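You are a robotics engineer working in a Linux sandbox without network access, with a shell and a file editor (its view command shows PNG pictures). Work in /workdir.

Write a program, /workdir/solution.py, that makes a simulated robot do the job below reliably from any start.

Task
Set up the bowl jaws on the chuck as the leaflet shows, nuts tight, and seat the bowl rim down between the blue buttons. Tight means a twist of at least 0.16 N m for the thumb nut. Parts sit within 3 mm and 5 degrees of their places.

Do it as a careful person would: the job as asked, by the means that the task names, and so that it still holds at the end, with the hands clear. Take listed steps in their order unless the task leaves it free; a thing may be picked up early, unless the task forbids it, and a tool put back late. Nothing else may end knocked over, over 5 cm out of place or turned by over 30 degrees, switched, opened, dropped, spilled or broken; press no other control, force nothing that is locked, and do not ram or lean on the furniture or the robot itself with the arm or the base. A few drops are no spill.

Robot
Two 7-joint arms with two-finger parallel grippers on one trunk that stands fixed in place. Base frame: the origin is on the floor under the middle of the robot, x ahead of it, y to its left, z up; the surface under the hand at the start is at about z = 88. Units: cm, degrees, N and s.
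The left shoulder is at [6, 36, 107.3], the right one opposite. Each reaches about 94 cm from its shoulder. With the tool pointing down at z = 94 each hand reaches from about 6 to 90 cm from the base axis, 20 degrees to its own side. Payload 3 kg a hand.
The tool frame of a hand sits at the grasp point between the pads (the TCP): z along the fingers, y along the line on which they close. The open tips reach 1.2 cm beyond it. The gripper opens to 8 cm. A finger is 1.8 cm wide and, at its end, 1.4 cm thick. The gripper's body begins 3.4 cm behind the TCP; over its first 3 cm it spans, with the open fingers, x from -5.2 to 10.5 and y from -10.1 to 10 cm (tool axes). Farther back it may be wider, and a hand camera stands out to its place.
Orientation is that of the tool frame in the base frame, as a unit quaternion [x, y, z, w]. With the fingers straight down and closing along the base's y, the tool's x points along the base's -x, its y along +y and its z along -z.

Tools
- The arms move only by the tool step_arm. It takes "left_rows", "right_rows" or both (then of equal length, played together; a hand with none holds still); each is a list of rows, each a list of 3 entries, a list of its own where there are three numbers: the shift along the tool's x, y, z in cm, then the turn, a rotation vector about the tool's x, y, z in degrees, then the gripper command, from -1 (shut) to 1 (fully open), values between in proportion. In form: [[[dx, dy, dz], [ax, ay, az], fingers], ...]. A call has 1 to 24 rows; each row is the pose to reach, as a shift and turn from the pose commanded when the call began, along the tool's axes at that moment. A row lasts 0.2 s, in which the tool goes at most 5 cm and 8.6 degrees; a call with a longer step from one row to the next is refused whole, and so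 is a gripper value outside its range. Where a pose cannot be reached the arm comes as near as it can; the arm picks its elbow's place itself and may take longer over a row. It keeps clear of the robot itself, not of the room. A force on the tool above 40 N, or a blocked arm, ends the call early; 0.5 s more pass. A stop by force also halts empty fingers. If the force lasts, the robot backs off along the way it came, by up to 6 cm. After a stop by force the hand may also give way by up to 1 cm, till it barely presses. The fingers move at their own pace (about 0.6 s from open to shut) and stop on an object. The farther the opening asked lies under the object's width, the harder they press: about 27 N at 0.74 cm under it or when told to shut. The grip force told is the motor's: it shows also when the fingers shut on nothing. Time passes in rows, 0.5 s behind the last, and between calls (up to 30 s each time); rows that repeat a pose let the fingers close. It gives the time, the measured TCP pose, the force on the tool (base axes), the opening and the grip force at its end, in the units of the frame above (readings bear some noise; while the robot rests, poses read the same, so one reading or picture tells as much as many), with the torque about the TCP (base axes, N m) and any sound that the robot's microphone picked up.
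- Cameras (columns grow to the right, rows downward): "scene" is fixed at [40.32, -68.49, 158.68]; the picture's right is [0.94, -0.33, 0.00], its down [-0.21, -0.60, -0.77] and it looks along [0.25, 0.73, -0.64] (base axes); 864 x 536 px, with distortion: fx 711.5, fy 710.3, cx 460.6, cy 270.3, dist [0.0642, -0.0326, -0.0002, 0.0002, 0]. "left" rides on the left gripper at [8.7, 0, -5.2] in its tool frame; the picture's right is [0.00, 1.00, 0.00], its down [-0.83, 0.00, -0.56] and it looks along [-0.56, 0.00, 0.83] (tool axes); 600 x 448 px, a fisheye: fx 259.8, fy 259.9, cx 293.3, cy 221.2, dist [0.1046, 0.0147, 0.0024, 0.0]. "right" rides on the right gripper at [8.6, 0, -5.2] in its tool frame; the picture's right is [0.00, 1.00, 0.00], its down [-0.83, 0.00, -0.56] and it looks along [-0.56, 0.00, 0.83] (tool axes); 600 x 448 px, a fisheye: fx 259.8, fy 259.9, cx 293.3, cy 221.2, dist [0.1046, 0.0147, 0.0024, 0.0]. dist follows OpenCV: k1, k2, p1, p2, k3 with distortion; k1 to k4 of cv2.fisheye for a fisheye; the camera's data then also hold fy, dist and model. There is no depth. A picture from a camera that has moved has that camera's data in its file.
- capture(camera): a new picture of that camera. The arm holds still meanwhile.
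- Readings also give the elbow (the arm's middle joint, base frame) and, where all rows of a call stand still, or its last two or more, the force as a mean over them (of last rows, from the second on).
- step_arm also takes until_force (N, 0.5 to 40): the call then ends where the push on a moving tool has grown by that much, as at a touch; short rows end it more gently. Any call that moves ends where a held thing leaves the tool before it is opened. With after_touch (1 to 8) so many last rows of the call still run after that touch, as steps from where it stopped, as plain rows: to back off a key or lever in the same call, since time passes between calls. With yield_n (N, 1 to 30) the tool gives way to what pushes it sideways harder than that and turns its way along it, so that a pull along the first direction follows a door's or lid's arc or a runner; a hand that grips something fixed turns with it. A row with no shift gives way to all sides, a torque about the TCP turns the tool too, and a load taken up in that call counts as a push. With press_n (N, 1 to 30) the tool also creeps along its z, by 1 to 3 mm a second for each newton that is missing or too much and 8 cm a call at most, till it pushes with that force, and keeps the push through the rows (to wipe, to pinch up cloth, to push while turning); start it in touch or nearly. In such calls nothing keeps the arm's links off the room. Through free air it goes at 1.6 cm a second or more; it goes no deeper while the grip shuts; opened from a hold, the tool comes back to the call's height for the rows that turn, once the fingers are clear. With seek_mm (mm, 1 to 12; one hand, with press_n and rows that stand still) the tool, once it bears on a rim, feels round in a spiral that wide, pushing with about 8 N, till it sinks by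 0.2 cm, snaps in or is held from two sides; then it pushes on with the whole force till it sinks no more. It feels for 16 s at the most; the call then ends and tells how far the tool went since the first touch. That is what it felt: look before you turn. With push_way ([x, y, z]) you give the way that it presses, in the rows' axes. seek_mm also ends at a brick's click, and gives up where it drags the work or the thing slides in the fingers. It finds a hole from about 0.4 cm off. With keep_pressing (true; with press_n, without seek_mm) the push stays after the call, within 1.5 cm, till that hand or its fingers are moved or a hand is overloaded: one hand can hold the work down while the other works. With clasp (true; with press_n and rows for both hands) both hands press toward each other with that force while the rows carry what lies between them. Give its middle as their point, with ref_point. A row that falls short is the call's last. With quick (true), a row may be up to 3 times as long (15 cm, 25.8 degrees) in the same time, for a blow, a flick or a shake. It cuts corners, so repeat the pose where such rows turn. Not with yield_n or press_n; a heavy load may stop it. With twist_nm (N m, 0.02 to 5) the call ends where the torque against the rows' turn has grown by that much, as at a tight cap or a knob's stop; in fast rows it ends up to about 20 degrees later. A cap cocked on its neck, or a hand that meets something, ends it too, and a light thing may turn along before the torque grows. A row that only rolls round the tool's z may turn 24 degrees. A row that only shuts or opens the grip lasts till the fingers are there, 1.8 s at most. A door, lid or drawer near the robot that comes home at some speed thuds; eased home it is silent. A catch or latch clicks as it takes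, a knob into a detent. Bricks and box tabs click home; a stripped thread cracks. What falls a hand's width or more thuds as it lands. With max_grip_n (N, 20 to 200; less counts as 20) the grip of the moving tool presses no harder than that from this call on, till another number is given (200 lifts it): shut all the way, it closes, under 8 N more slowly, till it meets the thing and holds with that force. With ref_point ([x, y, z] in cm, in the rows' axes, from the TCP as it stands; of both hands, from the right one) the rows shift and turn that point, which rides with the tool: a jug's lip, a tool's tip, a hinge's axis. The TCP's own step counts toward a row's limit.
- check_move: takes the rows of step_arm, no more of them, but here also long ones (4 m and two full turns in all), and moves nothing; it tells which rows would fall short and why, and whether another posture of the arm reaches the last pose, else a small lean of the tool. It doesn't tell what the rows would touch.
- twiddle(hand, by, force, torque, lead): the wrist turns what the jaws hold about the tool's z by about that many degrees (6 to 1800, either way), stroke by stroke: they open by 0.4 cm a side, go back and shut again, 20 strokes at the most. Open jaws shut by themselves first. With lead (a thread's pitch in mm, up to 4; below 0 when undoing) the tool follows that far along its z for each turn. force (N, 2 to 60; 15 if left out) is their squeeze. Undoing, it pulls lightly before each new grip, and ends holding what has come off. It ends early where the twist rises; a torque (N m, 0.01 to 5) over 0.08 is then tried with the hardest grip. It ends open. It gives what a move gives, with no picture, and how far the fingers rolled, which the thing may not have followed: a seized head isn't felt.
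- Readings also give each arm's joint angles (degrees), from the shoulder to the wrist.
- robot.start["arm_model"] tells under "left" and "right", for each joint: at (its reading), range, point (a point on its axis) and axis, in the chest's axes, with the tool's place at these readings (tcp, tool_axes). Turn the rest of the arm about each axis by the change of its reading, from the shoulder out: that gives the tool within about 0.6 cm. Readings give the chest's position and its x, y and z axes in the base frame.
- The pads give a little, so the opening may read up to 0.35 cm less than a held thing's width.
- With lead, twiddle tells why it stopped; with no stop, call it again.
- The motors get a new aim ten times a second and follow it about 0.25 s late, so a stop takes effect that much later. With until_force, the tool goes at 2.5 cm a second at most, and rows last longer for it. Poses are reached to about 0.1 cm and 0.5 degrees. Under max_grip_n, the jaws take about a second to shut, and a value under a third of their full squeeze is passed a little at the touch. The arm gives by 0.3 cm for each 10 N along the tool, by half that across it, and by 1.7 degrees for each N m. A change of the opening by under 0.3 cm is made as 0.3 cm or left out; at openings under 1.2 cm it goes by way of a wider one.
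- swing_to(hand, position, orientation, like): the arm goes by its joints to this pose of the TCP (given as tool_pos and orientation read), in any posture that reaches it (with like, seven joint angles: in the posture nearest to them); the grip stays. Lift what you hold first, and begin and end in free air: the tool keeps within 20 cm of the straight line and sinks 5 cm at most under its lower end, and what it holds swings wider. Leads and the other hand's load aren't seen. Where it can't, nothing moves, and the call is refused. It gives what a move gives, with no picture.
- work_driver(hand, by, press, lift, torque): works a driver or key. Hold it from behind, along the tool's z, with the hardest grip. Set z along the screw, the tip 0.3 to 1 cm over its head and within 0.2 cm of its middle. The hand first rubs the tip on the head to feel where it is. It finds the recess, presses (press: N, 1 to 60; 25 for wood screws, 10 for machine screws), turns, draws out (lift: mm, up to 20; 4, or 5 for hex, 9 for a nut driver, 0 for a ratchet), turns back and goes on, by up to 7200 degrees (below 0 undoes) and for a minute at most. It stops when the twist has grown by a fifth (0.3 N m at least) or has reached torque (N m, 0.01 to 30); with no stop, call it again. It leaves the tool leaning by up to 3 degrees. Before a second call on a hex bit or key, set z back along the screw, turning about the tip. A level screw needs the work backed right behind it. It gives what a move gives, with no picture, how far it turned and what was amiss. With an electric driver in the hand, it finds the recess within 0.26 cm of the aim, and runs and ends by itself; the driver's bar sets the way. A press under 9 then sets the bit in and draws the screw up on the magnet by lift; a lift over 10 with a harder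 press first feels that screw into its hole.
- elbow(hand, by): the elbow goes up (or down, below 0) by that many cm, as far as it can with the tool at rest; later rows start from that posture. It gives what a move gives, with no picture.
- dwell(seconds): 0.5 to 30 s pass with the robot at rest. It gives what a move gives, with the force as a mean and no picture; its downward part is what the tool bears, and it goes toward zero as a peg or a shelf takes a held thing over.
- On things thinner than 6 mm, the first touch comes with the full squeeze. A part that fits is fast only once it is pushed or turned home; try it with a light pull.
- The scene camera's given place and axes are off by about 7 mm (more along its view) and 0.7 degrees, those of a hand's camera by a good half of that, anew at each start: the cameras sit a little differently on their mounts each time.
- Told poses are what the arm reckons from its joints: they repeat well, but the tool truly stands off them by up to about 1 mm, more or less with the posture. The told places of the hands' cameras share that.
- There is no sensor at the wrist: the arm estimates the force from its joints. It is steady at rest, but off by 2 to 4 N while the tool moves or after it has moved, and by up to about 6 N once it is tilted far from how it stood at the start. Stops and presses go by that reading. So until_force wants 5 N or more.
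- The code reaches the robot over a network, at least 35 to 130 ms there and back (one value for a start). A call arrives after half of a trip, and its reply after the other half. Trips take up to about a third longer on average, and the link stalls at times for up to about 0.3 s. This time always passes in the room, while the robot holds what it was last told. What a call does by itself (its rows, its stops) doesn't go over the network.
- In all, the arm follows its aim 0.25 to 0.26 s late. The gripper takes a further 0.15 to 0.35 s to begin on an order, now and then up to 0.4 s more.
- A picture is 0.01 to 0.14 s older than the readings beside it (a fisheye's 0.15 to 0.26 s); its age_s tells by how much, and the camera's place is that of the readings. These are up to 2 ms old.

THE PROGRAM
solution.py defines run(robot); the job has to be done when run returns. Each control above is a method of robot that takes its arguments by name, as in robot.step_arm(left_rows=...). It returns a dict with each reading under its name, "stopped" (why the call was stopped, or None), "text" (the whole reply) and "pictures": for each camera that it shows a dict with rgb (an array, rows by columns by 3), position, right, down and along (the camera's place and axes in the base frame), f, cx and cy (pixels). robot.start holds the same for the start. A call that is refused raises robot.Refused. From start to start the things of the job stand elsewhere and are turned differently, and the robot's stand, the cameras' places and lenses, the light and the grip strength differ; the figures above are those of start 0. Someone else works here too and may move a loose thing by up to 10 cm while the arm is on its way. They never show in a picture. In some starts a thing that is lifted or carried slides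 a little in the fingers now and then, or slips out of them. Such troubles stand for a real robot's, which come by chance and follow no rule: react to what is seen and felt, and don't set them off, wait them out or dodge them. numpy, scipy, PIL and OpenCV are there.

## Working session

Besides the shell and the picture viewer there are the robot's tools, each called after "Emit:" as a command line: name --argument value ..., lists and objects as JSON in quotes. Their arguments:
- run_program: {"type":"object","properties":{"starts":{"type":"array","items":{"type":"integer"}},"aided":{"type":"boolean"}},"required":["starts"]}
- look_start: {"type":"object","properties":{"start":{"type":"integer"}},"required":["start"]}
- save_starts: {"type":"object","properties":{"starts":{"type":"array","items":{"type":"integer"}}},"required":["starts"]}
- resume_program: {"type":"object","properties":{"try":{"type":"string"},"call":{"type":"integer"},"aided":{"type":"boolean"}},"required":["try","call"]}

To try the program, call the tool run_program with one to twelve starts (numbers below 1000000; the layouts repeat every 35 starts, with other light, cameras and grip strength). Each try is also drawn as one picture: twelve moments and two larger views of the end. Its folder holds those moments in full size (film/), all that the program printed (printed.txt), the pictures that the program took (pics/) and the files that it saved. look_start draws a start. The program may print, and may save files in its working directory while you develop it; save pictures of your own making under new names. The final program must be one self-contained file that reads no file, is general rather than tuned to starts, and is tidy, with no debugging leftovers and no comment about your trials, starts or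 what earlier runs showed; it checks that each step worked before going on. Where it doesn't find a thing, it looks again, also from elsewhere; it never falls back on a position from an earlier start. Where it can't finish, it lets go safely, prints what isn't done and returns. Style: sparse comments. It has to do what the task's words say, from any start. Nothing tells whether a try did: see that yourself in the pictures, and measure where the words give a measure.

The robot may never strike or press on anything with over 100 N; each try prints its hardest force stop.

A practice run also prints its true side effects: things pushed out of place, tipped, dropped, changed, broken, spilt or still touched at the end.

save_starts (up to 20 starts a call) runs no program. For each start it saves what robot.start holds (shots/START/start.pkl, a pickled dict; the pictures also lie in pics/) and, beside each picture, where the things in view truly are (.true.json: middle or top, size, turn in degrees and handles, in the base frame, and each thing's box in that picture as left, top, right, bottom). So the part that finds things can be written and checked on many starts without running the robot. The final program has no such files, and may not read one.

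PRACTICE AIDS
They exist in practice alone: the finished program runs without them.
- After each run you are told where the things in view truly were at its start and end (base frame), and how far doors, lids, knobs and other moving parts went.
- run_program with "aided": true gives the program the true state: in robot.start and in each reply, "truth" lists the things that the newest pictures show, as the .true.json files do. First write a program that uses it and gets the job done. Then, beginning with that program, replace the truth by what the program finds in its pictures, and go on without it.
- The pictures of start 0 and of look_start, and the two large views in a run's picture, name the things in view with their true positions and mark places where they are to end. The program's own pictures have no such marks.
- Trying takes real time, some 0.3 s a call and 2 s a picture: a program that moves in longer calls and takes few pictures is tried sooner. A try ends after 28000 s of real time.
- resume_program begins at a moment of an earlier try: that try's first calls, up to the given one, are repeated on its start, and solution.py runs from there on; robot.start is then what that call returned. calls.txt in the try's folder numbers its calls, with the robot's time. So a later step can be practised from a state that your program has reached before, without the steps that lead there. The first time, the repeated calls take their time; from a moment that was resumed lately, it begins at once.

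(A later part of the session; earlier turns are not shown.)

```bash
cd /workdir && ls -la src dev tmp | head -80 && wc -l src/*.py && cat src/a_shapes.py
```

```text
dev:
total 40
drwxr-xr-x 3 agent agent 4096 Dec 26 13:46 .
drwxr-xr-x 9 agent agent 4096 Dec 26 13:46 ..
drwxr-xr-x 2 agent agent 4096 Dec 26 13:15 __pycache__
-rw-r--r-- 1 agent agent 2184 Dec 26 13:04 ba.py
-rw-r--r-- 1 agent agent 2939 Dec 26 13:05 edge.py
-rw-r--r-- 1 agent agent 2306 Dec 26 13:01 geo.py
-rw-r--r-- 1 agent agent 2870 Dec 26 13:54 kit.py
-rw-r--r-- 1 agent agent 2402 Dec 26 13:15 mot.py
-rw-r--r-- 1 agent agent 1025 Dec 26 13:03 sheet.py
-rw-r--r-- 1 agent agent  470 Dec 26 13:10 truth.py

src:
total 52
drwxr-xr-x 2 agent agent 4096 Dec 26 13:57 .
drwxr-xr-x 9 agent agent 4096 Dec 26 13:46 ..
-rw-r--r-- 1 agent agent 6614 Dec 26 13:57 a_shapes.py
-rw-r--r-- 1 agent agent 7415 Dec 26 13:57 b_vision.py
-rw-r--r-- 1 agent agent 4862 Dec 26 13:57 c_find.py
-rw-r--r-- 1 agent agent 4116 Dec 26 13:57 d_arm.py
-rw-r--r-- 1 agent agent 9114 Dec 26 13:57 e_bench.py

tmp:
total 6252
drwxr-xr-x 2 agent agent    4096 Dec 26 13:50 .
drwxr-xr-x 9 agent agent    4096 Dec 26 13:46 ..
-rw-r--r-- 1 agent agent     899 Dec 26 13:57 a.py
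-rw-r--r-- 1 agent agent    2082 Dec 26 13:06 chucks.pkl
-rw-r--r-- 1 agent agent    1572 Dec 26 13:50 collect.py
-rw-r--r-- 1 agent agent 1485329 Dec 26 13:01 l.png
-rw-r--r-- 1 agent agent 3651583 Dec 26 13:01 m.png
-rw-r--r-- 1 agent agent     408 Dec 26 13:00 mont.py
-rw-r--r-- 1 agent agent     594 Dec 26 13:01 mont2.py
-rw-r--r-- 1 agent agent 1222233 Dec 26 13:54 s.png
-rw-r--r-- 1 agent agent     930 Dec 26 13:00 tab.py
-rw-r--r-- 1 agent agent     176 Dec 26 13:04 xl0.npy
  175 src/a_shapes.py
  145 src/b_vision.py
   89 src/c_find.py
   89 src/d_arm.py
  179 src/e_bench.py
  677 total
"""Fits four jaws, four thumb nuts, eight buttons and the bowl to the chuck, in the leaflet's order.

Lengths are in cm and angles in degrees. A hand pose is (x, y, z, yaw, tilt, roll): at yaw 0 the
camera is on the robot's side, and a positive tilt leans the fingers toward the camera.
"""
import copy
import itertools

import cv2
import numpy as np
from scipy.optimize import least_squares
from scipy.spatial import cKDTree
from scipy.spatial.transform import Rotation

TABLE = 88.0
RACK = TABLE + 1.5
SLIDE = TABLE + 8.9
PLATE = SLIDE + 0.8
BOSS = SLIDE + 2.0
STUD_TIP = SLIDE + 3.5
STUD_R, HOLE_R, JAW_R = 4.3, 8.6, 11.4
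COUNT = {'jaw': 4, 'nut': 4, 'button': 8, 'bowl': 1}
UP = np.array([0., 0., 1.])
norm = np.linalg.norm
rng = np.random.default_rng(0)


class GiveUp(Exception):
    pass


def turn(vector):
    return Rotation.from_rotvec(vector, degrees=True).as_matrix()


def polar(r, angle, z=0.):
    return np.array([r * np.cos(np.radians(angle)), r * np.sin(np.radians(angle)), z])


def bearing(v):
    return np.degrees(np.arctan2(v[1], v[0]))


def wrap(angle):
    return (angle + 180) % 360 - 180


def axes(pose):
    angles = np.asarray(pose, float)[..., 3:] + [0, 180, 0]
    return Rotation.from_euler('ZYZ', angles, degrees=True).as_matrix()


def shifted(pose, by):
    return np.r_[pose[:3] + by, pose[3:]]


# Shapes. An edge sample is a point, its tangent and the direction from which it can be seen.

def circle(r, z, n, at=(0, 0, 0), span=(0, 360)):
    angles = span[0] + (span[1] - span[0]) * (np.arange(n) + .5) / n
    return np.array([np.r_[polar(r, a, z) + at, polar(1, a + 90), UP] for a in angles])


def prism(corners, low, high, step=.45):
    corners, out = np.array(corners, float)[:, :2], []
    for a, b in zip(corners, np.roll(corners, -1, 0)):
        n = max(1, round(norm(b - a) / step))
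        t = np.r_[(b - a) / norm(b - a), 0]
        for k in (np.arange(n) + .5) / n:
            p = a + (b - a) * k
            out += [np.r_[p, high, t, UP], np.r_[p, low, t, np.cross(t, UP)]]
    return np.array(out)


def slab(corners, low, high, step=.6):
    outline = np.array(corners, np.float32)[:, :2].copy()
    grid = itertools.product(*(np.arange(a, b, step) for a, b in zip(outline.min(0), outline.max(0))))
    inside = [p for p in grid if cv2.pointPolygonTest(outline, (float(p[0]), float(p[1])), False) > 0]
    return np.vstack([prism(corners, low, high)[:, :3]] + [[*p, z] for p in inside for z in (low, high)])


def turned(profile, step, at=(0, 0, 0)):
    profile, out = np.array(profile, float), []
    for a, b in zip(profile, profile[1:]):
        for r, z in np.linspace(a, b, int(norm(b - a) / step) + 2)[:-1]:
            out.append(circle(r, z, int(2 * np.pi * r / step) + 1, at)[:, :3])
    return np.vstack(out + [circle(*profile[-1], 8, at)[:, :3]])


def rectangle(x0, x1, half):
    return [(x0, -half), (x1, -half), (x1, half), (x0, half)]


def fourfold(samples):
    return np.vstack([(samples.reshape(-1, 3) @ turn(UP * a).T).reshape(samples.shape) for a in (0, 90, 180, 270)])


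SECTOR = [(1.2, -.92)] + [polar(JAW_R, a)[:2] for a in np.linspace(-44, 44, 19)] + [(1.2, .92)]
RUNNER = prism(rectangle(1.2, 7.5, 1.1), 7.82, 8.74)
PROFILE = {
    'nut': [(1.0, 0), (1.08, .08), (1.08, 1.1), (1.0, 1.18)],
    'button': [(.8, 0), (.88, .08), (.88, 1.45), (.62, 1.85)],
    'bowl': [(7.6, 0), (7.66, .6), (7.62, 1.5), (7.42, 2.5), (7.03, 3.5), (6.23, 4.5), (5.15, 5.3), (3.9, 5.85)],
}
FOOT = [(2.5, 6.15), (2.5, 7.2), (0, 7.2)]
PEG = [(0, -.7), (.3, -.7), (.3, 0)]
RINGS = {kind: np.vstack([circle(r, z, 36)[:, :3] for r, z in p]) for kind, p in PROFILE.items()}
EDGES = {
    'jaw': np.vstack([prism(SECTOR, 0, .8), prism(rectangle(1.32, 5.46, 1.), .8, 2., .3)]
                     + [circle(.32, 2., 10, (x, 0, 0)) for x in (2.1, STUD_R)]
                     + [circle(.36, .77, 10, polar(r, a)) for r in (6.8, HOLE_R, 10.4) for a in (-22.5, 22.5)]),
    'chuck': fourfold(np.vstack([RUNNER[(RUNNER[:, 2] > 8.5) | (RUNNER[:, 0] > 5.7)],
                                 circle(5.55, 8.55, 10, span=(18, 72))])),
    'nut': circle(.32, 1.15, 10),
    'button': np.zeros((0, 9)),
    'bowl': circle(2.48, 7.15, 48),
    'leaflet': np.array([[0, y, 0, 0, 1, 0, *UP] for y in range(-20, 21)]
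                        + [[.5 * z, y, z, .5, 0, 1, *UP] for z in range(1, 26) for y in (-21, 21)]),
}
CLOUD = {
    'jaw': np.vstack([slab(SECTOR, 0, .8), slab(rectangle(1.3, 5.5, 1.), 1.4, 2.)]),
    'chuck': np.vstack([turned([(6.2, 0), (6.2, 1), (5.6, 1), (5.6, 8.7), (0, 8.7)], 1.), fourfold(np.vstack([
        slab(rectangle(1.2, 7.5, 1.1), 8., 8.9), turned([(.3, 8.9), (.3, 12.4)], .5, (STUD_R, 0, 0)),
        turned([(.3, 8.9), (.2, 10.4)], .5, (2.1, 0, 0))]))]),
    'nut': turned(PROFILE['nut'] + [(0, 1.2)], .5),
    'button': turned(PEG + PROFILE['button'] + [(0, 1.85)], .5),
    'bowl': turned(PROFILE['bowl'] + FOOT, .8),
    'rack': slab(rectangle(-4.6, 4.6, 9.5), .5, 1.5),
    'leaflet': np.array([[.5 * z, y, z] for z in np.arange(0, 29, 1.2) for y in np.arange(-21.6, 22, 1.2)]),
}
MIDDLE = {'jaw': (STUD_R, 0, 1.4), 'nut': (0, 0, .6), 'button': (0, 0, .92), 'bowl': (0, 0, 3.6)}


class Thing:
    def __init__(self, kind, p, R=np.eye(3)):
        self.kind, self.p, self.R = kind, np.array(p, float), R
        self.score, self.failures = 0., 0

    @property
    def middle(self):
        return self.carry(np.array(MIDDLE.get(self.kind, (0, 0, 0))))

    @property
    def yaw(self):
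        return bearing(self.R[:, 0])

    @property
    def lean(self):
        return np.degrees(np.arccos(np.clip(self.R[2, 2], -1, 1)))

    @property
    def cloud(self):
        return self.carry(CLOUD[self.kind])

    def carry(self, points):
        return points @ self.R.T + self.p

    def mapped(self, p, R):
        other = copy.copy(self)
        other.p, other.R = p + R @ self.p, R @ self.R
        return other

    def nudged(self, shift, spin=(0, 0, 0)):
        R = turn(spin)
        return self.mapped(self.middle + shift - R @ self.middle, R)


def hand_boxes(width):
    """The hand as boxes in the tool frame (low corner, high corner, margin), mirrored in y."""
    y = width / 2
    return [((-.9, y, -1.), (.9, y + 1.4, 1.2), .08), ((-1.05, y + .2, -3.4), (1.05, y + 2.7, -.9), .15),
            ((-2., -1, -5), (2., 10.2, -3.4), .35), ((-3.2, -1, -11), (3.2, 10.2, -4.7), .35),
            ((-5.2, -1, -12), (0, 2.4, -3.8), .3), ((7., -1, -7.7), (10.8, 1.4, -3.7), .5),
            ((5., -1, -8.8), (7.5, .6, -5.8), .4), ((2., -1, -10.5), (5.5, .6, -7.3), .4),
            ((-5., -1, -29), (5., 5., -10.5), .5)]
```

```bash
cd /workdir && cat src/b_vision.py src/c_find.py
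```

```text
# Vision

class Eye:
    """A hand camera's mounting error, its arm's offset and the colour in which it sees the table."""

    def __init__(self):
        self.mount, self.offset, self.wood = np.zeros(6), np.zeros(3), np.zeros(3)


class View:
    def __init__(self, picture, eye, tool, width):
        self.picture, self.eye, self.tool, self.width = picture, eye, tool, width
        u, _, v = np.linalg.svd(np.array([picture[k] for k in ('right', 'down', 'along')]).T)
        self.told_p, self.told_R = np.array(picture['position'], float), u @ v
        self.f = np.array([picture['f'], picture['fy']])
        self.c = np.array([picture['cx'], picture['cy']])
        self.lens = np.r_[np.array(picture['dist'], float)[3::-1], 1]
        rgb = np.asarray(picture['rgb'], np.float32)
        self.logs = [np.log(cv2.GaussianBlur(rgb, (0, 0), s) + 8) for s in (.6, 1.5)]
        self.masks = {}
        self.aim(np.zeros(6), np.zeros(3))
        self.clear = np.zeros(rgb.shape[:2], np.uint8)
        cv2.circle(self.clear, tuple(int(c) for c in self.c), 318, 1, -1)
        self.clear[:3] = self.clear[:, :3] = self.clear[:, -3:] = self.clear[388:] = 0
        for (low, high, _), side in itertools.product(hand_boxes(width)[:2], (1, -1)):
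            corners = np.array(list(itertools.product(*zip(low, high)))) * [1, side, 1]
            hull = cv2.convexHull(self.project(corners @ tool[1].T + tool[0]).astype(np.int32))
            cv2.fillConvexPoly(self.clear, hull, 0)
        self.aim(eye.mount, eye.offset)

    def aim(self, mount, offset):
        self.p = self.told_p + self.told_R @ mount[:3] + offset
        self.R = self.told_R @ turn(mount[3:])

    def project(self, points):
        q = (points - self.p) @ self.R
        r = np.hypot(q[..., 0], q[..., 1]) + 1e-9
        angle = np.minimum(np.arctan2(r, q[..., 2]), 1.7)
        return q[..., :2] * (angle * np.polyval(self.lens, angle ** 2) / r)[..., None] * self.f + self.c

    def rays(self, pixels):
        m = (np.asarray(pixels, float) - self.c) / self.f
        r = norm(m, axis=-1, keepdims=True) + 1e-9
        table = np.linspace(0, 1.7, 600)
        angle = np.interp(r, table * np.polyval(self.lens, table ** 2), table)
        return np.concatenate([m / r * np.sin(angle), np.cos(angle)], -1) @ self.R.T

    def on_level(self, pixels, z):
        ray = self.rays(pixels)
        return self.p + ray * (z - self.p[2]) / np.minimum(ray[..., 2:], -1e-3)

    def sees(self, points):
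        return sample(self.clear, self.project(points).reshape(1, -1, 2), cv2.INTER_NEAREST)[0] > 0

    def plan(self, image, grid):
        """The image as seen from above on a grid of points, and where it is not hidden by the hand."""
        pixels = self.project(grid)
        return sample(image, pixels), sample(self.clear, pixels, cv2.INTER_NEAREST) > 0

    def mask(self, kind):
        """How much each pixel has the colour of that kind of thing, from 0 to 1."""
        if kind not in self.masks:
            r, g, b = np.moveaxis(self.logs[0] - self.eye.wood, 2, 0)
            value = {'button': lambda: (b - r - .6) / .45,
                     'nut': lambda: np.minimum((g - b - .5 * np.maximum(r - g, 0) - .12) / .35, (.5 - r + g) / .2),
                     'bowl': lambda: np.minimum((r - g - .08) / .2, (g - b + .02) / .08),
                     'jaw': lambda: np.minimum((b - r - .05) / .12, (.95 - b + r) / .15),
                     'chuck': lambda: (-.4 - r) / .9,
                     'wood': lambda: np.minimum((.18 - abs(b - r)) / .08, (g + .9) / .3)}[kind]()
            self.masks[kind] = np.clip(value, 0, 1).astype(np.float32)
        return self.masks[kind]

    def contrast(self, kind, pixels, across, outline):
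        """How clearly an edge runs through each pixel; outline samples must have the colour inside."""
        logs = self.logs[int(norm(across[0]) > 1.8)]
        step = norm(sample(logs, pixels + across) - sample(logs, pixels - across), axis=-1)
        value = .7 * step / (step + .25)
        if outline:
            mask, pixels, across = self.mask(kind), pixels[:, :outline], across[:outline]
            value[:, :outline] += sample(mask, pixels - across) - sample(mask, pixels + across)
            value[:, :outline] *= .65
        return value


def sample(image, pixels, how=cv2.INTER_LINEAR):
    return cv2.remap(image, np.ascontiguousarray(pixels, np.float32), None, how)


def level_grid(low, high, z, step):
    x, y = np.meshgrid(np.arange(low[0], high[0], step), np.arange(low[1], high[1], step), indexing='ij')
    return np.dstack([x, y, np.full_like(x, z)])


def visible_edges(view, thing):
    """Model points that should lie on edges, their normals in the picture and how many are outline."""
    edges = EDGES[thing.kind]
    points, tangents = thing.carry(edges[:, :3]), edges[:, 3:6] @ thing.R.T
    toward = (view.p - points) / norm(view.p - points, axis=1, keepdims=True)
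    keep = (edges[:, 6:] @ thing.R.T * toward).sum(1) > .15
    points, tangents, outline = points[keep], tangents[keep], 0
    if thing.kind in RINGS:
        rings = thing.carry(RINGS[thing.kind])
        hull = rings[cv2.convexHull(view.project(rings).astype(np.float32), returnPoints=False)[:, 0]]
        sides = np.roll(hull, -1, 0) - hull
        run = np.r_[0, np.cumsum(norm(view.project(hull + sides) - view.project(hull), axis=1))]
        outline = 60
        at = np.interp((np.arange(outline) + .5) / outline * run[-1], run, np.arange(len(run)))
        i = at.astype(int)
        points = np.vstack([hull[i] + sides[i] * (at - i)[:, None], points])
        tangents = np.vstack([sides[i], tangents])
    along = view.project(points + .01 * tangents) - view.project(points)
    normals = along[:, ::-1] * [1, -1] / (norm(along, axis=1, keepdims=True) + 1e-12)
    seen = view.sees(points)
    return points[seen], normals[seen], int(seen[:outline].sum())


def fit(views, thing, spread, frame=np.eye(3), rounds=10, tries=240):
    """Moves a copy of the thing onto the pictures' edges. spread: doubt in its shift and turn."""
    spread = np.array(spread, float)
    x, sigma = np.zeros(6), spread.copy()
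    for k in range(rounds + 1):
        now = thing.nudged(frame @ x[:3], frame @ x[3:])
        steps = sigma * rng.standard_normal((tries if k < rounds else 1, 6))
        steps[0] = 0
        total, count = np.zeros(len(steps)), 0
        for view in views:
            points, normals, outline = visible_edges(view, now)
            if len(points) < 15:
                continue
            pixels, arm = view.project(points), np.radians(points - now.middle)
            moves = np.array([np.broadcast_to(a, arm.shape) for a in frame.T] + [np.cross(a, arm) for a in frame.T])
            slope = (view.project(points + .01 * moves) - pixels) / .01
            gap = np.clip(.6 * np.sqrt(((slope * sigma[:, None, None]) ** 2).sum(0).mean()), 1.2, 4)
            gap = gap if k < rounds else 1.5
            total += view.contrast(thing.kind, pixels + np.tensordot(steps, slope, 1), normals * gap, outline).sum(1)
            count += len(points)
        total /= max(count, 1)
        if k == rounds or not count:
            now.score = total[0]
            return now
        total -= .004 * (((x + steps) / np.maximum(spread, 1e-9)) ** 2).sum(1)
        best = steps[np.argsort(-total)[:tries // 12]]
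        x, sigma = x + best.mean(0), .25 * sigma + .85 * best.std(0)


def wood_colour(view):
    logs, clear = view.plan(view.logs[1], level_grid((58, -25), (86, 35), TABLE, .5))
    logs = logs[clear]
    return np.median(logs - logs[:, 1:2], 0) + np.median(logs[:, 1])


def grain(view):
    """Features of the table's grain: their places on the table, pixels and descriptors."""
    step, foot = .07, view.p[:2] + .6 * view.R[:2, 2] * (view.p[2] - TABLE)
    grid = level_grid(foot - 30, foot + 30, TABLE, step)
    logs, clear = view.plan(view.logs[0].mean(2), grid)
    bare = cv2.erode(np.uint8(clear & (view.plan(view.mask('wood'), grid)[0] > .3)), np.ones((13, 13)))
    detail = np.clip(128 + 900 * (logs - cv2.GaussianBlur(logs, (0, 0), 14)), 0, 255).astype(np.uint8)
    keys, descriptors = cv2.SIFT_create(2500, contrastThreshold=.02).detectAndCompute(detail, bare)
    if len(keys) < 2:
        return None
    places = np.array([[*(grid[0, 0, :2] + step * np.array(k.pt[::-1])), TABLE] for k in keys])
    return places, view.project(places), descriptors


def calibrate(views):
    """Finds the mounting error under which all views agree on the table's grain."""
    features, pairs = [grain(v) for v in views], []
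    for (i, a), (j, b) in itertools.combinations(enumerate(features), 2):
        if a and b:
            near = cv2.compare(norm(a[0][:, None, :2].astype(np.float32) - b[0][:, :2].astype(np.float32), axis=2),
                               1.6, cv2.CMP_LT)
            found = [m for m in cv2.BFMatcher().knnMatch(a[2], b[2], k=2, mask=near) if len(m) == 2]
            good = [(m.queryIdx, m.trainIdx) for m, n in found if m.distance < min(.65 * n.distance, 260)]
            if len(good) >= 8:
                pairs.append((views[i], a[1][[g[0] for g in good]], views[j], b[1][[g[1] for g in good]]))

    def misfit(mount):
        for view in views:
            view.aim(mount, view.eye.offset)
        parts = [mount / [.3, .3, .3, .4, .4, .4] * .3]
        for a, at_a, b, at_b in pairs:
            middle = (a.on_level(at_a, TABLE) + b.on_level(at_b, TABLE)) / 2
            parts += [(a.project(middle) - at_a).ravel(), (b.project(middle) - at_b).ravel()]
        return np.concatenate(parts)

    mount = np.zeros(6)
    for scale in (2., .4):
        mount = least_squares(misfit, mount, bounds=(-2, 2), loss='cauchy', f_scale=scale).x
    views[0].eye.mount = mount
    return int((abs(misfit(mount)[6:]) < .5).sum() // 4)


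def match_shape(views, kind, polygons, z, angles, low, high, border=1.4, step=.35):
    """Places of a flat shape of the kind's colour on other ground, best first, as (score, x, y, yaw)."""
    grid, half = level_grid(np.array(low) - 25, np.array(high) + 25, z, step), int(24 / step)
    total, weight = 0, 1e-6
    for view in views:
        mask, clear = view.plan(1 - view.mask('wood') if kind == 'leaflet' else view.mask(kind), grid)
        near = clear * (view.p[2] - z) / norm(grid - view.p, axis=2) ** 3
        total, weight = total + mask * near, weight + near
    image, scores = np.float32(total / weight), []
    for angle in angles:
        shape = np.zeros((2 * half + 1,) * 2, np.float32)
        for polygon in polygons:
            corners = np.array(polygon) @ turn(UP * angle)[:2, :2].T / step + half
            cv2.fillPoly(shape, [np.int32(corners[:, ::-1] * 16)], 1., shift=4)
        around = cv2.dilate(shape, cv2.getStructuringElement(cv2.MORPH_ELLIPSE, (2 * int(border / step) + 1,) * 2))
        around -= shape
        if kind == 'leaflet':
            around[half + np.int32(np.arange(-half, half + 1) * -np.tan(np.radians(angle)) + 2 / step)
                   < np.arange(2 * half + 1)[:, None]] = 0
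        scores.append(cv2.matchTemplate(image, shape / shape.sum() - around / around.sum(), cv2.TM_CCORR))
    best, which = np.max(scores, 0), np.argmax(scores, 0)
    peaks = np.argwhere(best == cv2.dilate(best, np.ones((2 * int(3 / step) + 1,) * 2)))
    found = [(best[i, j], *grid[i + half, j + half, :2], angles[which[i, j]]) for i, j in peaks]
    return sorted(found, reverse=True)


def find_chuck(views):
    cross = [rectangle(-7.5, -1.2, 1.1), rectangle(1.2, 7.5, 1.1)]
    cross += [np.array(p)[:, ::-1] for p in cross]
    guesses = match_shape(views, 'chuck', cross, SLIDE, range(-45, 45, 9), (50, -35), (95, 40))[:3]
    found = [Thing('chuck', (x, y, TABLE), turn(UP * yaw)) for _, x, y, yaw in guesses]
    return max((fit([v], c, (.8, .8, 0, 0, 0, 5)) for c in found for v in views), key=lambda c: c.score)


def find_leaflet(views, chuck):
    low, high = chuck.p[:2] + [12, -30], chuck.p[:2] + [28, 30]
    _, x, y, yaw = match_shape(views, 'leaflet', [rectangle(0, 2, 21)], TABLE, range(-12, 13, 2), low, high, 2.5)[0]
    guesses = [Thing('leaflet', (x, y + d, TABLE), turn(UP * yaw)) for d in range(-9, 10, 2)]
    return max((fit(views, g, (.6, 1., 0, 0, 0, 2)) for g in guesses), key=lambda g: g.score)
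```

```bash
cd /workdir && cat src/d_arm.py src/e_bench.py
```

```text
# Arms

def reachable(side, poses, spare):
    """Whether the arm, elbow up, takes each pose with so much reach to spare; and its wrist's place."""
    poses = np.atleast_2d(poses)
    R = axes(poses)
    z = R[:, :, 2]
    flange = poses[:, :3] - 20.7 * z - [6, 36 * side, 107.3]
    forearm = flange / norm(flange, axis=1, keepdims=True)
    for _ in range(6):
        out = forearm - (forearm * z).sum(1, keepdims=True) * z
        out /= norm(out, axis=1, keepdims=True) + 1e-9
        wrist = flange - 8.8 * out
        far, heading = norm(wrist, axis=1), np.arctan2(wrist[:, 1], wrist[:, 0])
        bend = np.arccos(np.clip((39.28 ** 2 + far ** 2 - 32.66 ** 2) / (2 * 39.28 * far), -1, 1))
        pitch = np.arcsin(wrist[:, 2] / far) - bend - np.radians(12.1)
        forearm = np.c_[np.cos(pitch) * np.cos(heading), np.cos(pitch) * np.sin(heading), np.sin(pitch)]
    j6 = np.degrees(np.arccos((forearm * z).sum(1) * .999999))
    j5 = np.degrees(np.arccos((np.cross(out, z) * np.c_[-np.sin(heading), np.cos(heading), 0 * far]).sum(1)))
    rough = poses[:, 3] - poses[:, 5] - np.degrees(heading)
    exact = np.degrees(np.arctan2((R[:, :, 1] * -out).sum(1), (R[:, :, 0] * -out).sum(1)))
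    j7 = side * (rough + wrap(exact - rough))
    fine = (far < 71.94 - spare) & (far > 26) & (j6 > 16) & (j6 < 168) & (j5 < 125) & (j7 > -201) & (j7 < 111)
    return fine, wrist + [6, 36 * side, 107.3], (j5, j6, j7, far)


def between(a, b, step, angle):
    """Poses from a (left out) to b, at most so far apart."""
    d = np.array(b, float) - a
    R = axes(a + d * np.linspace(0, 1, 13)[:, None])
    spin = 12 * np.degrees(Rotation.from_matrix(R[:-1].transpose(0, 2, 1) @ R[1:]).magnitude().max())
    n = max(1, int(np.ceil(max(norm(d[:3]) / step, spin / angle) - 1e-6)))
    return a + d * np.arange(1, n + 1)[:, None] / n


class Arm:
    def __init__(self, robot, name):
        self.robot, self.name, self.side = robot, name, 1 if name == 'left' else -1
        self.eye, self.reply, self.load = Eye(), robot.start, None
        self.opening = min(8., self.read('width'))
        self.pose = np.zeros(6)
        self.resync()

    def read(self, what):
        return self.reply[f'{self.name}_{what}']

    @property
    def tool(self):
        return self.read('tool_pos') + self.eye.offset, Rotation.from_quat(self.read('orientation')).as_matrix()

    def resync(self):
        self.commanded = self.tool
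        self.pose = np.r_[self.tool[0], self.pose[3:]]

    def play(self, poses, opening=None, **options):
        """Sends the poses as rows; returns why the arm was stopped, if it was."""
        self.opening = self.opening if opening is None else opening
        for i in range(0, len(poses), 24):
            part, (p, R) = np.array(poses[i:i + 24]), self.commanded
            spins = Rotation.from_matrix(R.T @ axes(part)).as_rotvec(degrees=True)
            rows = [[((q[:3] - p) @ R).tolist(), s.tolist(), self.opening / 4 - 1] for q, s in zip(part, spins)]
            self.reply = self.robot.step_arm(**{f'{self.name}_rows': rows}, **options)
            self.pose, self.commanded = part[-1], (part[-1, :3], axes(part[-1]))
            if self.reply['stopped'] or 'press_n' in options:
                p, R = self.tool
                self.pose = part[np.argmin(norm(part[:, :3] - p, axis=1) + 10 * norm(axes(part) - R, axis=(1, 2)))]
                self.resync()
            if self.reply['stopped']:
                return self.reply['stopped']
        return None

    def follow(self, path, step=4.5, rest=0, opening=None, **options):
        poses = [self.pose]
        for goal in path:
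            poses += list(between(poses[-1], goal, step, 8.4))
        return self.play(poses[1:] + poses[-1:] * rest, opening, **options)

    def fingers(self, opening):
        return self.play([self.pose], opening)

    def look(self):
        picture = self.robot.capture(camera=self.name)['pictures'][self.name]
        return self.view(picture)

    def view(self, picture):
        p, R = self.tool
        return View(picture, self.eye, (p - self.eye.offset, R), self.read('width'))


# The bench: what is where, and where a hand fits

GOOD = {'jaw': .27, 'chuck': .35, 'nut': .45, 'button': .45, 'bowl': .35}
ATTITUDES = {
    'nut': [(np.eye(3), .6)] + [(turn(UP * a) @ turn([0, 90, 0]), 1.08) for a in range(0, 180, 45)],
    'button': [(np.eye(3), .92), (turn([180, 0, 0]), .93)]
              + [(turn(UP * a) @ turn([0, 90, 0]), .88) for a in range(0, 360, 45)],
}


def with_middle(kind, middle, R):
    return Thing(kind, middle - R @ MIDDLE[kind], R)


def resting_doubt(thing, shift):
    return shift, shift, 0, 0, 0, 8 * shift if thing.kind == 'jaw' else 15 * (45 < thing.lean < 135)


class Bench:
    def __init__(self, chuck, leaflet):
        self.chuck, self.leaflet, self.rack = chuck, leaflet, None
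        self.loose, self.fitted = [], []

    def things(self):
        return [self.chuck, self.leaflet] + [self.rack] * bool(self.rack) + self.loose + self.fitted

    def known(self, kind):
        return [t for t in self.loose + self.fitted if t.kind == kind]

    def cloud(self, skip=None):
        return np.vstack([t.cloud for t in self.things() if t is not skip])

    def from_chuck(self, point):
        return norm((point - self.chuck.p)[:2])

    def in_sight(self, view, thing):
        large = [t for t in self.things() if t.kind not in ('nut', 'button', 'rack')
                 and (t.kind != thing.kind or norm(t.middle - thing.middle) > 4)]
        ray, points = thing.middle - view.p, np.vstack([t.cloud for t in large]) - view.p
        along = points @ ray / norm(ray)
        off = norm(np.cross(points, ray), axis=1) / norm(ray)
        return view.sees(thing.middle)[0] and not ((off < .9) & (along > 0) & (along < norm(ray) - 2.5)).any()

    def refit(self, views, thing, shift):
        views = sorted((v for v in views if self.in_sight(v, thing)), key=lambda v: norm(v.p - thing.middle))
        return fit(views[:3], thing, resting_doubt(thing, shift))

    def postures(self, kind, view, pixel):
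        """The ways in which a nut or button seen at this pixel may be resting."""
        on_plate = (any(t.kind == 'jaw' for t in self.fitted)
                    and self.from_chuck(view.on_level(pixel, PLATE + .8)) < JAW_R)
        on_rack = not self.rack or (abs((view.on_level(pixel, RACK + .8) - self.rack.p) @ self.rack.R)[:2]
                                    < (5, 10)).all()
        supports = [PLATE] * on_plate + [TABLE] + [RACK] * bool(on_rack and (self.rack or kind == 'button'))
        return [with_middle(kind, view.on_level(pixel, z + height), R)
                for z in supports for R, height in ATTITUDES[kind]
                if not (kind == 'button' and R[2, 2] > .5 and z == TABLE)
                and (self.rack or z == TABLE or R[2, 2] > .5)]

    def identify(self, views, guesses, shift):
        """The guess that fits best; the usual upright posture wins a near tie."""
        found = [self.refit(views, g, shift) for g in guesses]
        return max(found, key=lambda t: t.score + .06 * (t.lean < 10))

    def candidates(self, kind, views):
        if kind == 'jaw':
            low, high = self.chuck.p[:2] + [-26, -55], self.chuck.p[:2] + [42, 55]
            for _, x, y, yaw in match_shape(views, kind, [SECTOR], TABLE + .8, range(-180, 180, 8), low, high)[:20]:
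                yield [Thing(kind, (x, y, TABLE), turn(UP * yaw))]
            return
        for view in views:
            mask = np.uint8((view.mask(kind) > .5) & (view.clear > 0))
            for thing in self.known(kind):
                hull = cv2.convexHull(view.project(thing.cloud).astype(np.int32))
                cv2.fillConvexPoly(mask, hull, 0)
                cv2.polylines(mask, [hull], True, 0, 4)
            _, _, stats, centres = cv2.connectedComponentsWithStats(cv2.morphologyEx(mask, cv2.MORPH_OPEN, None))
            for area, pixel in zip(stats[1:, cv2.CC_STAT_AREA], centres[1:]):
                place = view.on_level(pixel, TABLE + MIDDLE[kind][2])
                size = np.sqrt(area) * norm(place - view.p) / view.f[0]
                if kind == 'bowl' and 7 < size < 20:
                    yield [with_middle(kind, place, np.eye(3))]
                elif kind != 'bowl' and .9 < size < 6 and norm(place - view.p) < 65:
                    yield self.postures(kind, view, pixel)

    def discover(self, kind, views):
        """Adds things of that kind that the views show and that are not known yet; True if none is missing."""
        apart, found = {'jaw': 5., 'bowl': 10.}.get(kind, 1.5), []
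        for guesses in self.candidates(kind, views):
            guesses = [g for g in guesses if self.from_chuck(g.p) < 65 and g.middle[0] > self.chuck.p[0] - 22]
            if guesses and (kind == 'jaw' or all(norm(g.middle - t.middle) > apart for g in guesses for t in found)):
                thing = self.identify(views, guesses, 1.2 if kind == 'bowl' else .5)
                found += [thing] * bool(thing.score > GOOD[kind])
        for thing in sorted(found, key=lambda t: -t.score):
            others = self.known(kind)
            if len(others) < COUNT[kind] and all(norm(thing.middle - t.middle) > apart for t in others):
                self.loose.append(thing)
        return len(self.known(kind)) == COUNT[kind]

    def locate_rack(self):
        standing = np.float32([t.p[:2] for t in self.loose if t.kind == 'button' and t.lean < 10])
        if len(standing) > 4:
            centre, (a, b), angle = cv2.minAreaRect(standing)
            self.rack = Thing('rack', (*centre, TABLE), turn(UP * (angle + 90 * (a > b))))


class Room:
    """The free space round the bench's things, for one arm."""

    def __init__(self, bench, side, skip=None):
        self.bench, self.side, self.cloud = bench, side, bench.cloud(skip)
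        self.tree = cKDTree(self.cloud)

    def free(self, poses, opening, load=None, margin=0., spare=.9):
        poses = np.atleast_2d(poses)
        fine, wrists = reachable(self.side, poses, spare)[:2]
        if not fine.all() or wrists[:, 2].min() < TABLE + 8 or self.tree.query(wrists)[0].min() < 8:
            return False
        boxes = hand_boxes(opening)
        low = np.array([np.subtract(a, m + margin) for a, _, m in boxes])
        high = np.array([np.add(b, m + margin) for _, b, m in boxes])
        for pose, R in zip(poses, axes(poses)):
            bottom = pose[2] + lowest(R, low, high)
            points = (self.cloud[self.cloud[:, 2] > bottom] - pose[:3]) @ R
            points[:, 1] = abs(points[:, 1])
            points = points[((points > low.min(0)) & (points < high.max(0))).all(1)][:, None]
            if bottom < TABLE or ((points > low) & (points < high)).all(2).any():
                return False
            if load:
                points = load.cloud[::2] @ R.T + pose[:3]
                gap = self.tree.query(points, distance_upper_bound=3)[0].min()
                if points[:, 2].min() < TABLE + .2 or gap < .45 + margin:
                    return False
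        return True

    def passable(self, path, *args, **options):
        poses = np.vstack([between(a, b, 1.2, 6) for a, b in zip(path, path[1:])])
        return self.free(poses[::-1], *args, **options)

    def way_out(self, contact, rises, opening, load=None, spare=.9):
        """Poses that lead from a contact straight up to a hover and on to the travelling height."""
        if not self.free(contact, opening, spare=spare):
            return None
        R = axes(contact)
        boxes = np.array([box[:2] for box in hand_boxes(opening)])
        depth = min(lowest(R, boxes[:, 0], boxes[:, 1]), (load.cloud @ R[2]).min() if load else 0)
        height = STUD_TIP + 1.6 - depth
        outward, home = polar(1, bearing(contact[:3] - self.bench.chuck.p)), [6, 36 * self.side, 0] - contact[:3]
        moves = [np.zeros(3), polar(3, bearing(home)), -5 * R[:, 2], 4 * outward, 8 * outward,
                 polar(6, bearing(-R[:, 2])), polar(11, bearing(-R[:, 2]))]
        for rise in rises:
            hover = shifted(contact, rise * UP)
            if not self.passable([contact, hover], opening, spare=spare):
                continue
            for move in moves:
                aside = shifted(hover, move)
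                gate = shifted(aside, UP * max(0., height - aside[2]))
                if self.passable([hover, aside, gate], opening, load, .1, spare=spare):
                    return [hover, aside, gate]
        return None

    def crossing(self, a, b, opening, load=None):
        """Poses from a to b above the work."""
        middle = (a + b) / 2
        inward = polar(1, bearing([6, 36 * self.side, 0] - middle[:3]))
        for rise, draw in ((0, 0), (3, 4), (7, 10), (14, 16)):
            lift = rise * UP + draw * inward
            for via in ([shifted(middle, lift)], [shifted(a, lift), shifted(b, lift)]):
                if self.passable([a, *via, b], opening, load, .7, spare=.4):
                    return [*via, b]
        return None


def lowest(R, low, high):
    """How far below the TCP the boxes reach."""
    side = -abs(R[2, 1]) * high[:, 1]
    return (np.minimum(low * R[2], high * R[2])[:, ::2].sum(1) + side).min()
```

```bash
cd /workdir && cat dev/kit.py dev/truth.py tmp/collect.py tmp/a.py; ls runs; ls shots | head -50; ls shots/0 shots/0/pics; nproc
```

```text
import sys,json,glob,pickle,os,time,re
import numpy as np, cv2
def source():
    return ''.join(open(f).read() for f in sorted(glob.glob('/workdir/src/[a-z]_*.py')))
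exec(compile(source(),'src','exec'),globals())
MOUNT_R=np.array([[0,1,0],[-.8257,0,-.5641],[-.5641,0,.8257]]).T
def loadview(path,eye,width=8.):
    p=json.load(open(path[:-4]+'.json')); p['rgb']=cv2.imread(path)[:,:,::-1].copy()
    return mkview(p,eye,width)
def mkview(p,eye,width=8.):
    R=np.array([p[k] for k in ('right','down','along')]).T@MOUNT_R.T
    return View(p,eye,(np.array(p['position'])-R@[8.65,0,-5.2],R),width)
def save(n,im): cv2.imwrite(n,np.ascontiguousarray(im[:,:,::-1]))
def tile(ims,cols):
    h=max(i.shape[0] for i in ims); w=max(i.shape[1] for i in ims)
    ims=[cv2.copyMakeBorder(i,0,h-i.shape[0],0,w-i.shape[1],0) for i in ims]
    while len(ims)%cols: ims.append(ims[0]*0)
    return np.vstack([np.hstack(ims[i:i+cols]) for i in range(0,len(ims),cols)])
def overlay(v,things,size=400,pad=12,text='',img=None):
    things=things if isinstance(things,list) else [things]
    P=[visible_edges(v,t)[0] for t in things]; P=np.vstack(P)
    if not len(P): P=things[0].cloud
    uv=v.project(P); rgb=v.picture['rgb'] if img is None else img
    lo=np.clip(uv.min(0)-pad,0,[590,440]).astype(int); hi=np.clip(uv.max(0)+pad,lo+5,[600,448]).astype(int)
    k=size/max(hi-lo); im=cv2.resize(rgb[lo[1]:hi[1],lo[0]:hi[0]],None,fx=k,fy=k,interpolation=cv2.INTER_CUBIC)
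    for p in (uv-lo+.5)*k-.5: cv2.circle(im,tuple(np.round(p).astype(int).tolist()),1,(0,255,0),-1)
    cv2.putText(im,text,(3,14),0,.45,(255,255,0),1)
    return im
def show(t): return f'{t.kind} p={t.p.round(2)} yaw={t.yaw:.1f} lean={t.lean:.1f} s={t.score:.2f}'
def start(s): return pickle.load(open(f'/workdir/shots/{s}/start.pkl','rb'))
def woodof(v):
    im,ok=v.plan(v.logs[1],level_grid((58,-25),(86,35),TABLE,.5)); im=im[ok]
    return np.median(im-im[:,1:2],0)+np.median(im[:,1])
def calibrated(st,run='017'):
    f=f'/workdir/runs/{run}_start{st}/views.pkl'; L=pickle.load(open(f,'rb')); out={}
    for h in ('left','right'):
        e=Eye(); V=[View(p,e,t,w) for n,p,t,w in L if n==h]; e.wood=wood_colour(V[0]); g=f+h+'.npy'
        if not os.path.exists(g): calibrate(V); np.save(g,e.mount)
        e.mount=np.load(g)
        for v in V: v.aim(e.mount,0)
        out[h]=V
    return out
def coord(f,x,steps,names,its=5):
    x=np.array(x,float)
    for it in range(its):
        for i in range(len(x)):
            d=np.linspace(-1,1,9)*steps[i]*.6**it; s=[f(np.r_[x[:i],x[i]+k,x[i+1:]]) for k in d]; x[i]+=d[np.argmax(s)]
    print({n:round(float(a),2) for n,a in zip(names,x)},round(float(f(x)),3)); return x
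def escore(views,t,gap=1.2):
    s=0
    for v in views:
        p,n,o=visible_edges(v,t)
        if len(p)>10: s+=v.contrast(t.kind,v.project(p)[None],n*gap,o).mean()
    return s/len(views)
import json,pickle,numpy as np
CH=pickle.load(open('/workdir/tmp/chucks.pkl','rb'))
def things(s):
    th={}
    for c in ('scene','left','right'):
        for t in json.load(open(f'/workdir/shots/{s%35}/pics/000_{c}.true.json'))['things']: th[(t['name'],tuple(t['centre']))]=t
    g=lambda n:[t for k,t in th.items() if n in k[0]]
    return dict(jaws=g('flat jaw'),buttons=g('button'),nuts=g('nut'),bowl=g('bowl')[0],chuck=np.round(np.array(CH[s%35][:2])/5)*5+[.3,0])


import pickle
def run(robot):
    arms=[Arm(robot,'left'),Arm(robot,'right')]; log=[]
    V=[a.view(robot.start['pictures'][a.name]) for a in arms]
    for a,v in zip(arms,V): a.eye.wood=wood_colour(v); log.append((a.name,v.picture,v.tool,v.width))
    c=find_chuck(V); print(c.p)
    arms[1].follow([[38,-48,120,0,0,0]])
    for a in arms:
        s=a.side; A=c.p[:2]+[-3,30*s]; B=c.p[:2]+[-2,2*s]; S=np.array([6,36*s]); B=S+(B-S)*min(1,74/norm(B-S))
        for q in ([*A,110,0],[*A,110,-130*s],[*A,97,-130*s],[*A,97,0],[*A,97,70*s],[*B,106,40*s],[*B,106,-100*s]):
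            q=np.r_[q,0,0]; path=[q] if q[2]!=106 else [np.r_[a.pose[:2],106,a.pose[3:]],q]
            st=a.follow(path,rest=2); v=a.look(); log.append((a.name,v.picture,v.tool,v.width))
            print(a.name,st,(a.tool[0]-q[:3]).round(2),Rotation.from_matrix(axes(q).T@a.tool[1]).as_rotvec(degrees=True).round(2),a.read('joint angles'),np.round(reachable(s,q,0)[2],1).ravel(),a.read('wrist_force'),a.reply['time'])
        p,R=a.commanded
        rows=[[((np.array(q[:3])-p)@R).tolist(),Rotation.from_matrix(R.T@axes(q)).as_rotvec(degrees=True).tolist(),1] for q in ([70,10*s,106,-100*s,0,0],[84,10*s,106,-100*s,0,0],[70,10*s,106,-200*s,0,0],[70,10*s,106,-260*s,0,0])]
        r=robot.check_move(**{a.name+'_rows':rows}); print({k:v for k,v in r.items() if k!='pictures'})
        r=robot.check_move(**{a.name+'_rows':rows[:1]}); print({k:v for k,v in r.items() if k!='pictures'})
        a.follow([np.r_[a.pose[:2],112,a.pose[3:]],[38,48*s,120,0,0,0]])
    pickle.dump(log,open('views.pkl','wb'))
import sys; sys.path.insert(0,'/workdir/dev')
from kit import *
from truth import things
for st in (2,6,15,27,33):
    D=calibrated(st); V=[D[h][i] for h in D for i in (0,1,2,3,4,6,7)]; T=things(st); t=time.time()
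    c=find_chuck(D['left'][6:]); l=find_leaflet([D[h][i] for h in D for i in (0,1)],c); print(st,show(c),(l.p-c.p).round(1),round(l.yaw,1),round(l.score,2),round(time.time()-t,1))
    B=Bench(c,l)
    for k,tk in (('bowl',[T['bowl']]),('jaw',T['jaws']),('button',T['buttons']),('nut',T['nuts'])):
        COUNT[k]=30; t=time.time(); B.discover(k,V); out=[]
        for a in B.known(k):
            m=a.carry(np.array([6.3,0,1])) if k=='jaw' else a.middle
            out.append(f"{a.score:.2f}/{min(norm(m[:2]-b['centre'][:2]) for b in tk):.2f}"+(f'L{a.lean:.0f}' if a.lean>5 else ''))
        if k=='button': B.locate_rack()
        print('  ',k,' '.join(out),round(time.time()-t,1))
002_start1
004_start0
005_start0
006_start0
007_start0
008_start0
009_start0
010_start0
011_start0
012_start0
013_start0
014_start0
015_start0
016_start0
017_start15
017_start2
017_start27
017_start33
017_start6
0
1
10
11
12
13
14
15
16
17
18
19
2
20
21
22
23
24
25
26
27
28
29
3
30
31
32
33
34
4
5
6
7
8
9
shots/0:
pics
start.pkl

shots/0/pics:
000_left.json
000_left.png
000_left.true.json
000_right.json
000_right.png
000_right.true.json
000_scene.json
000_scene.png
000_scene.true.json
2
```

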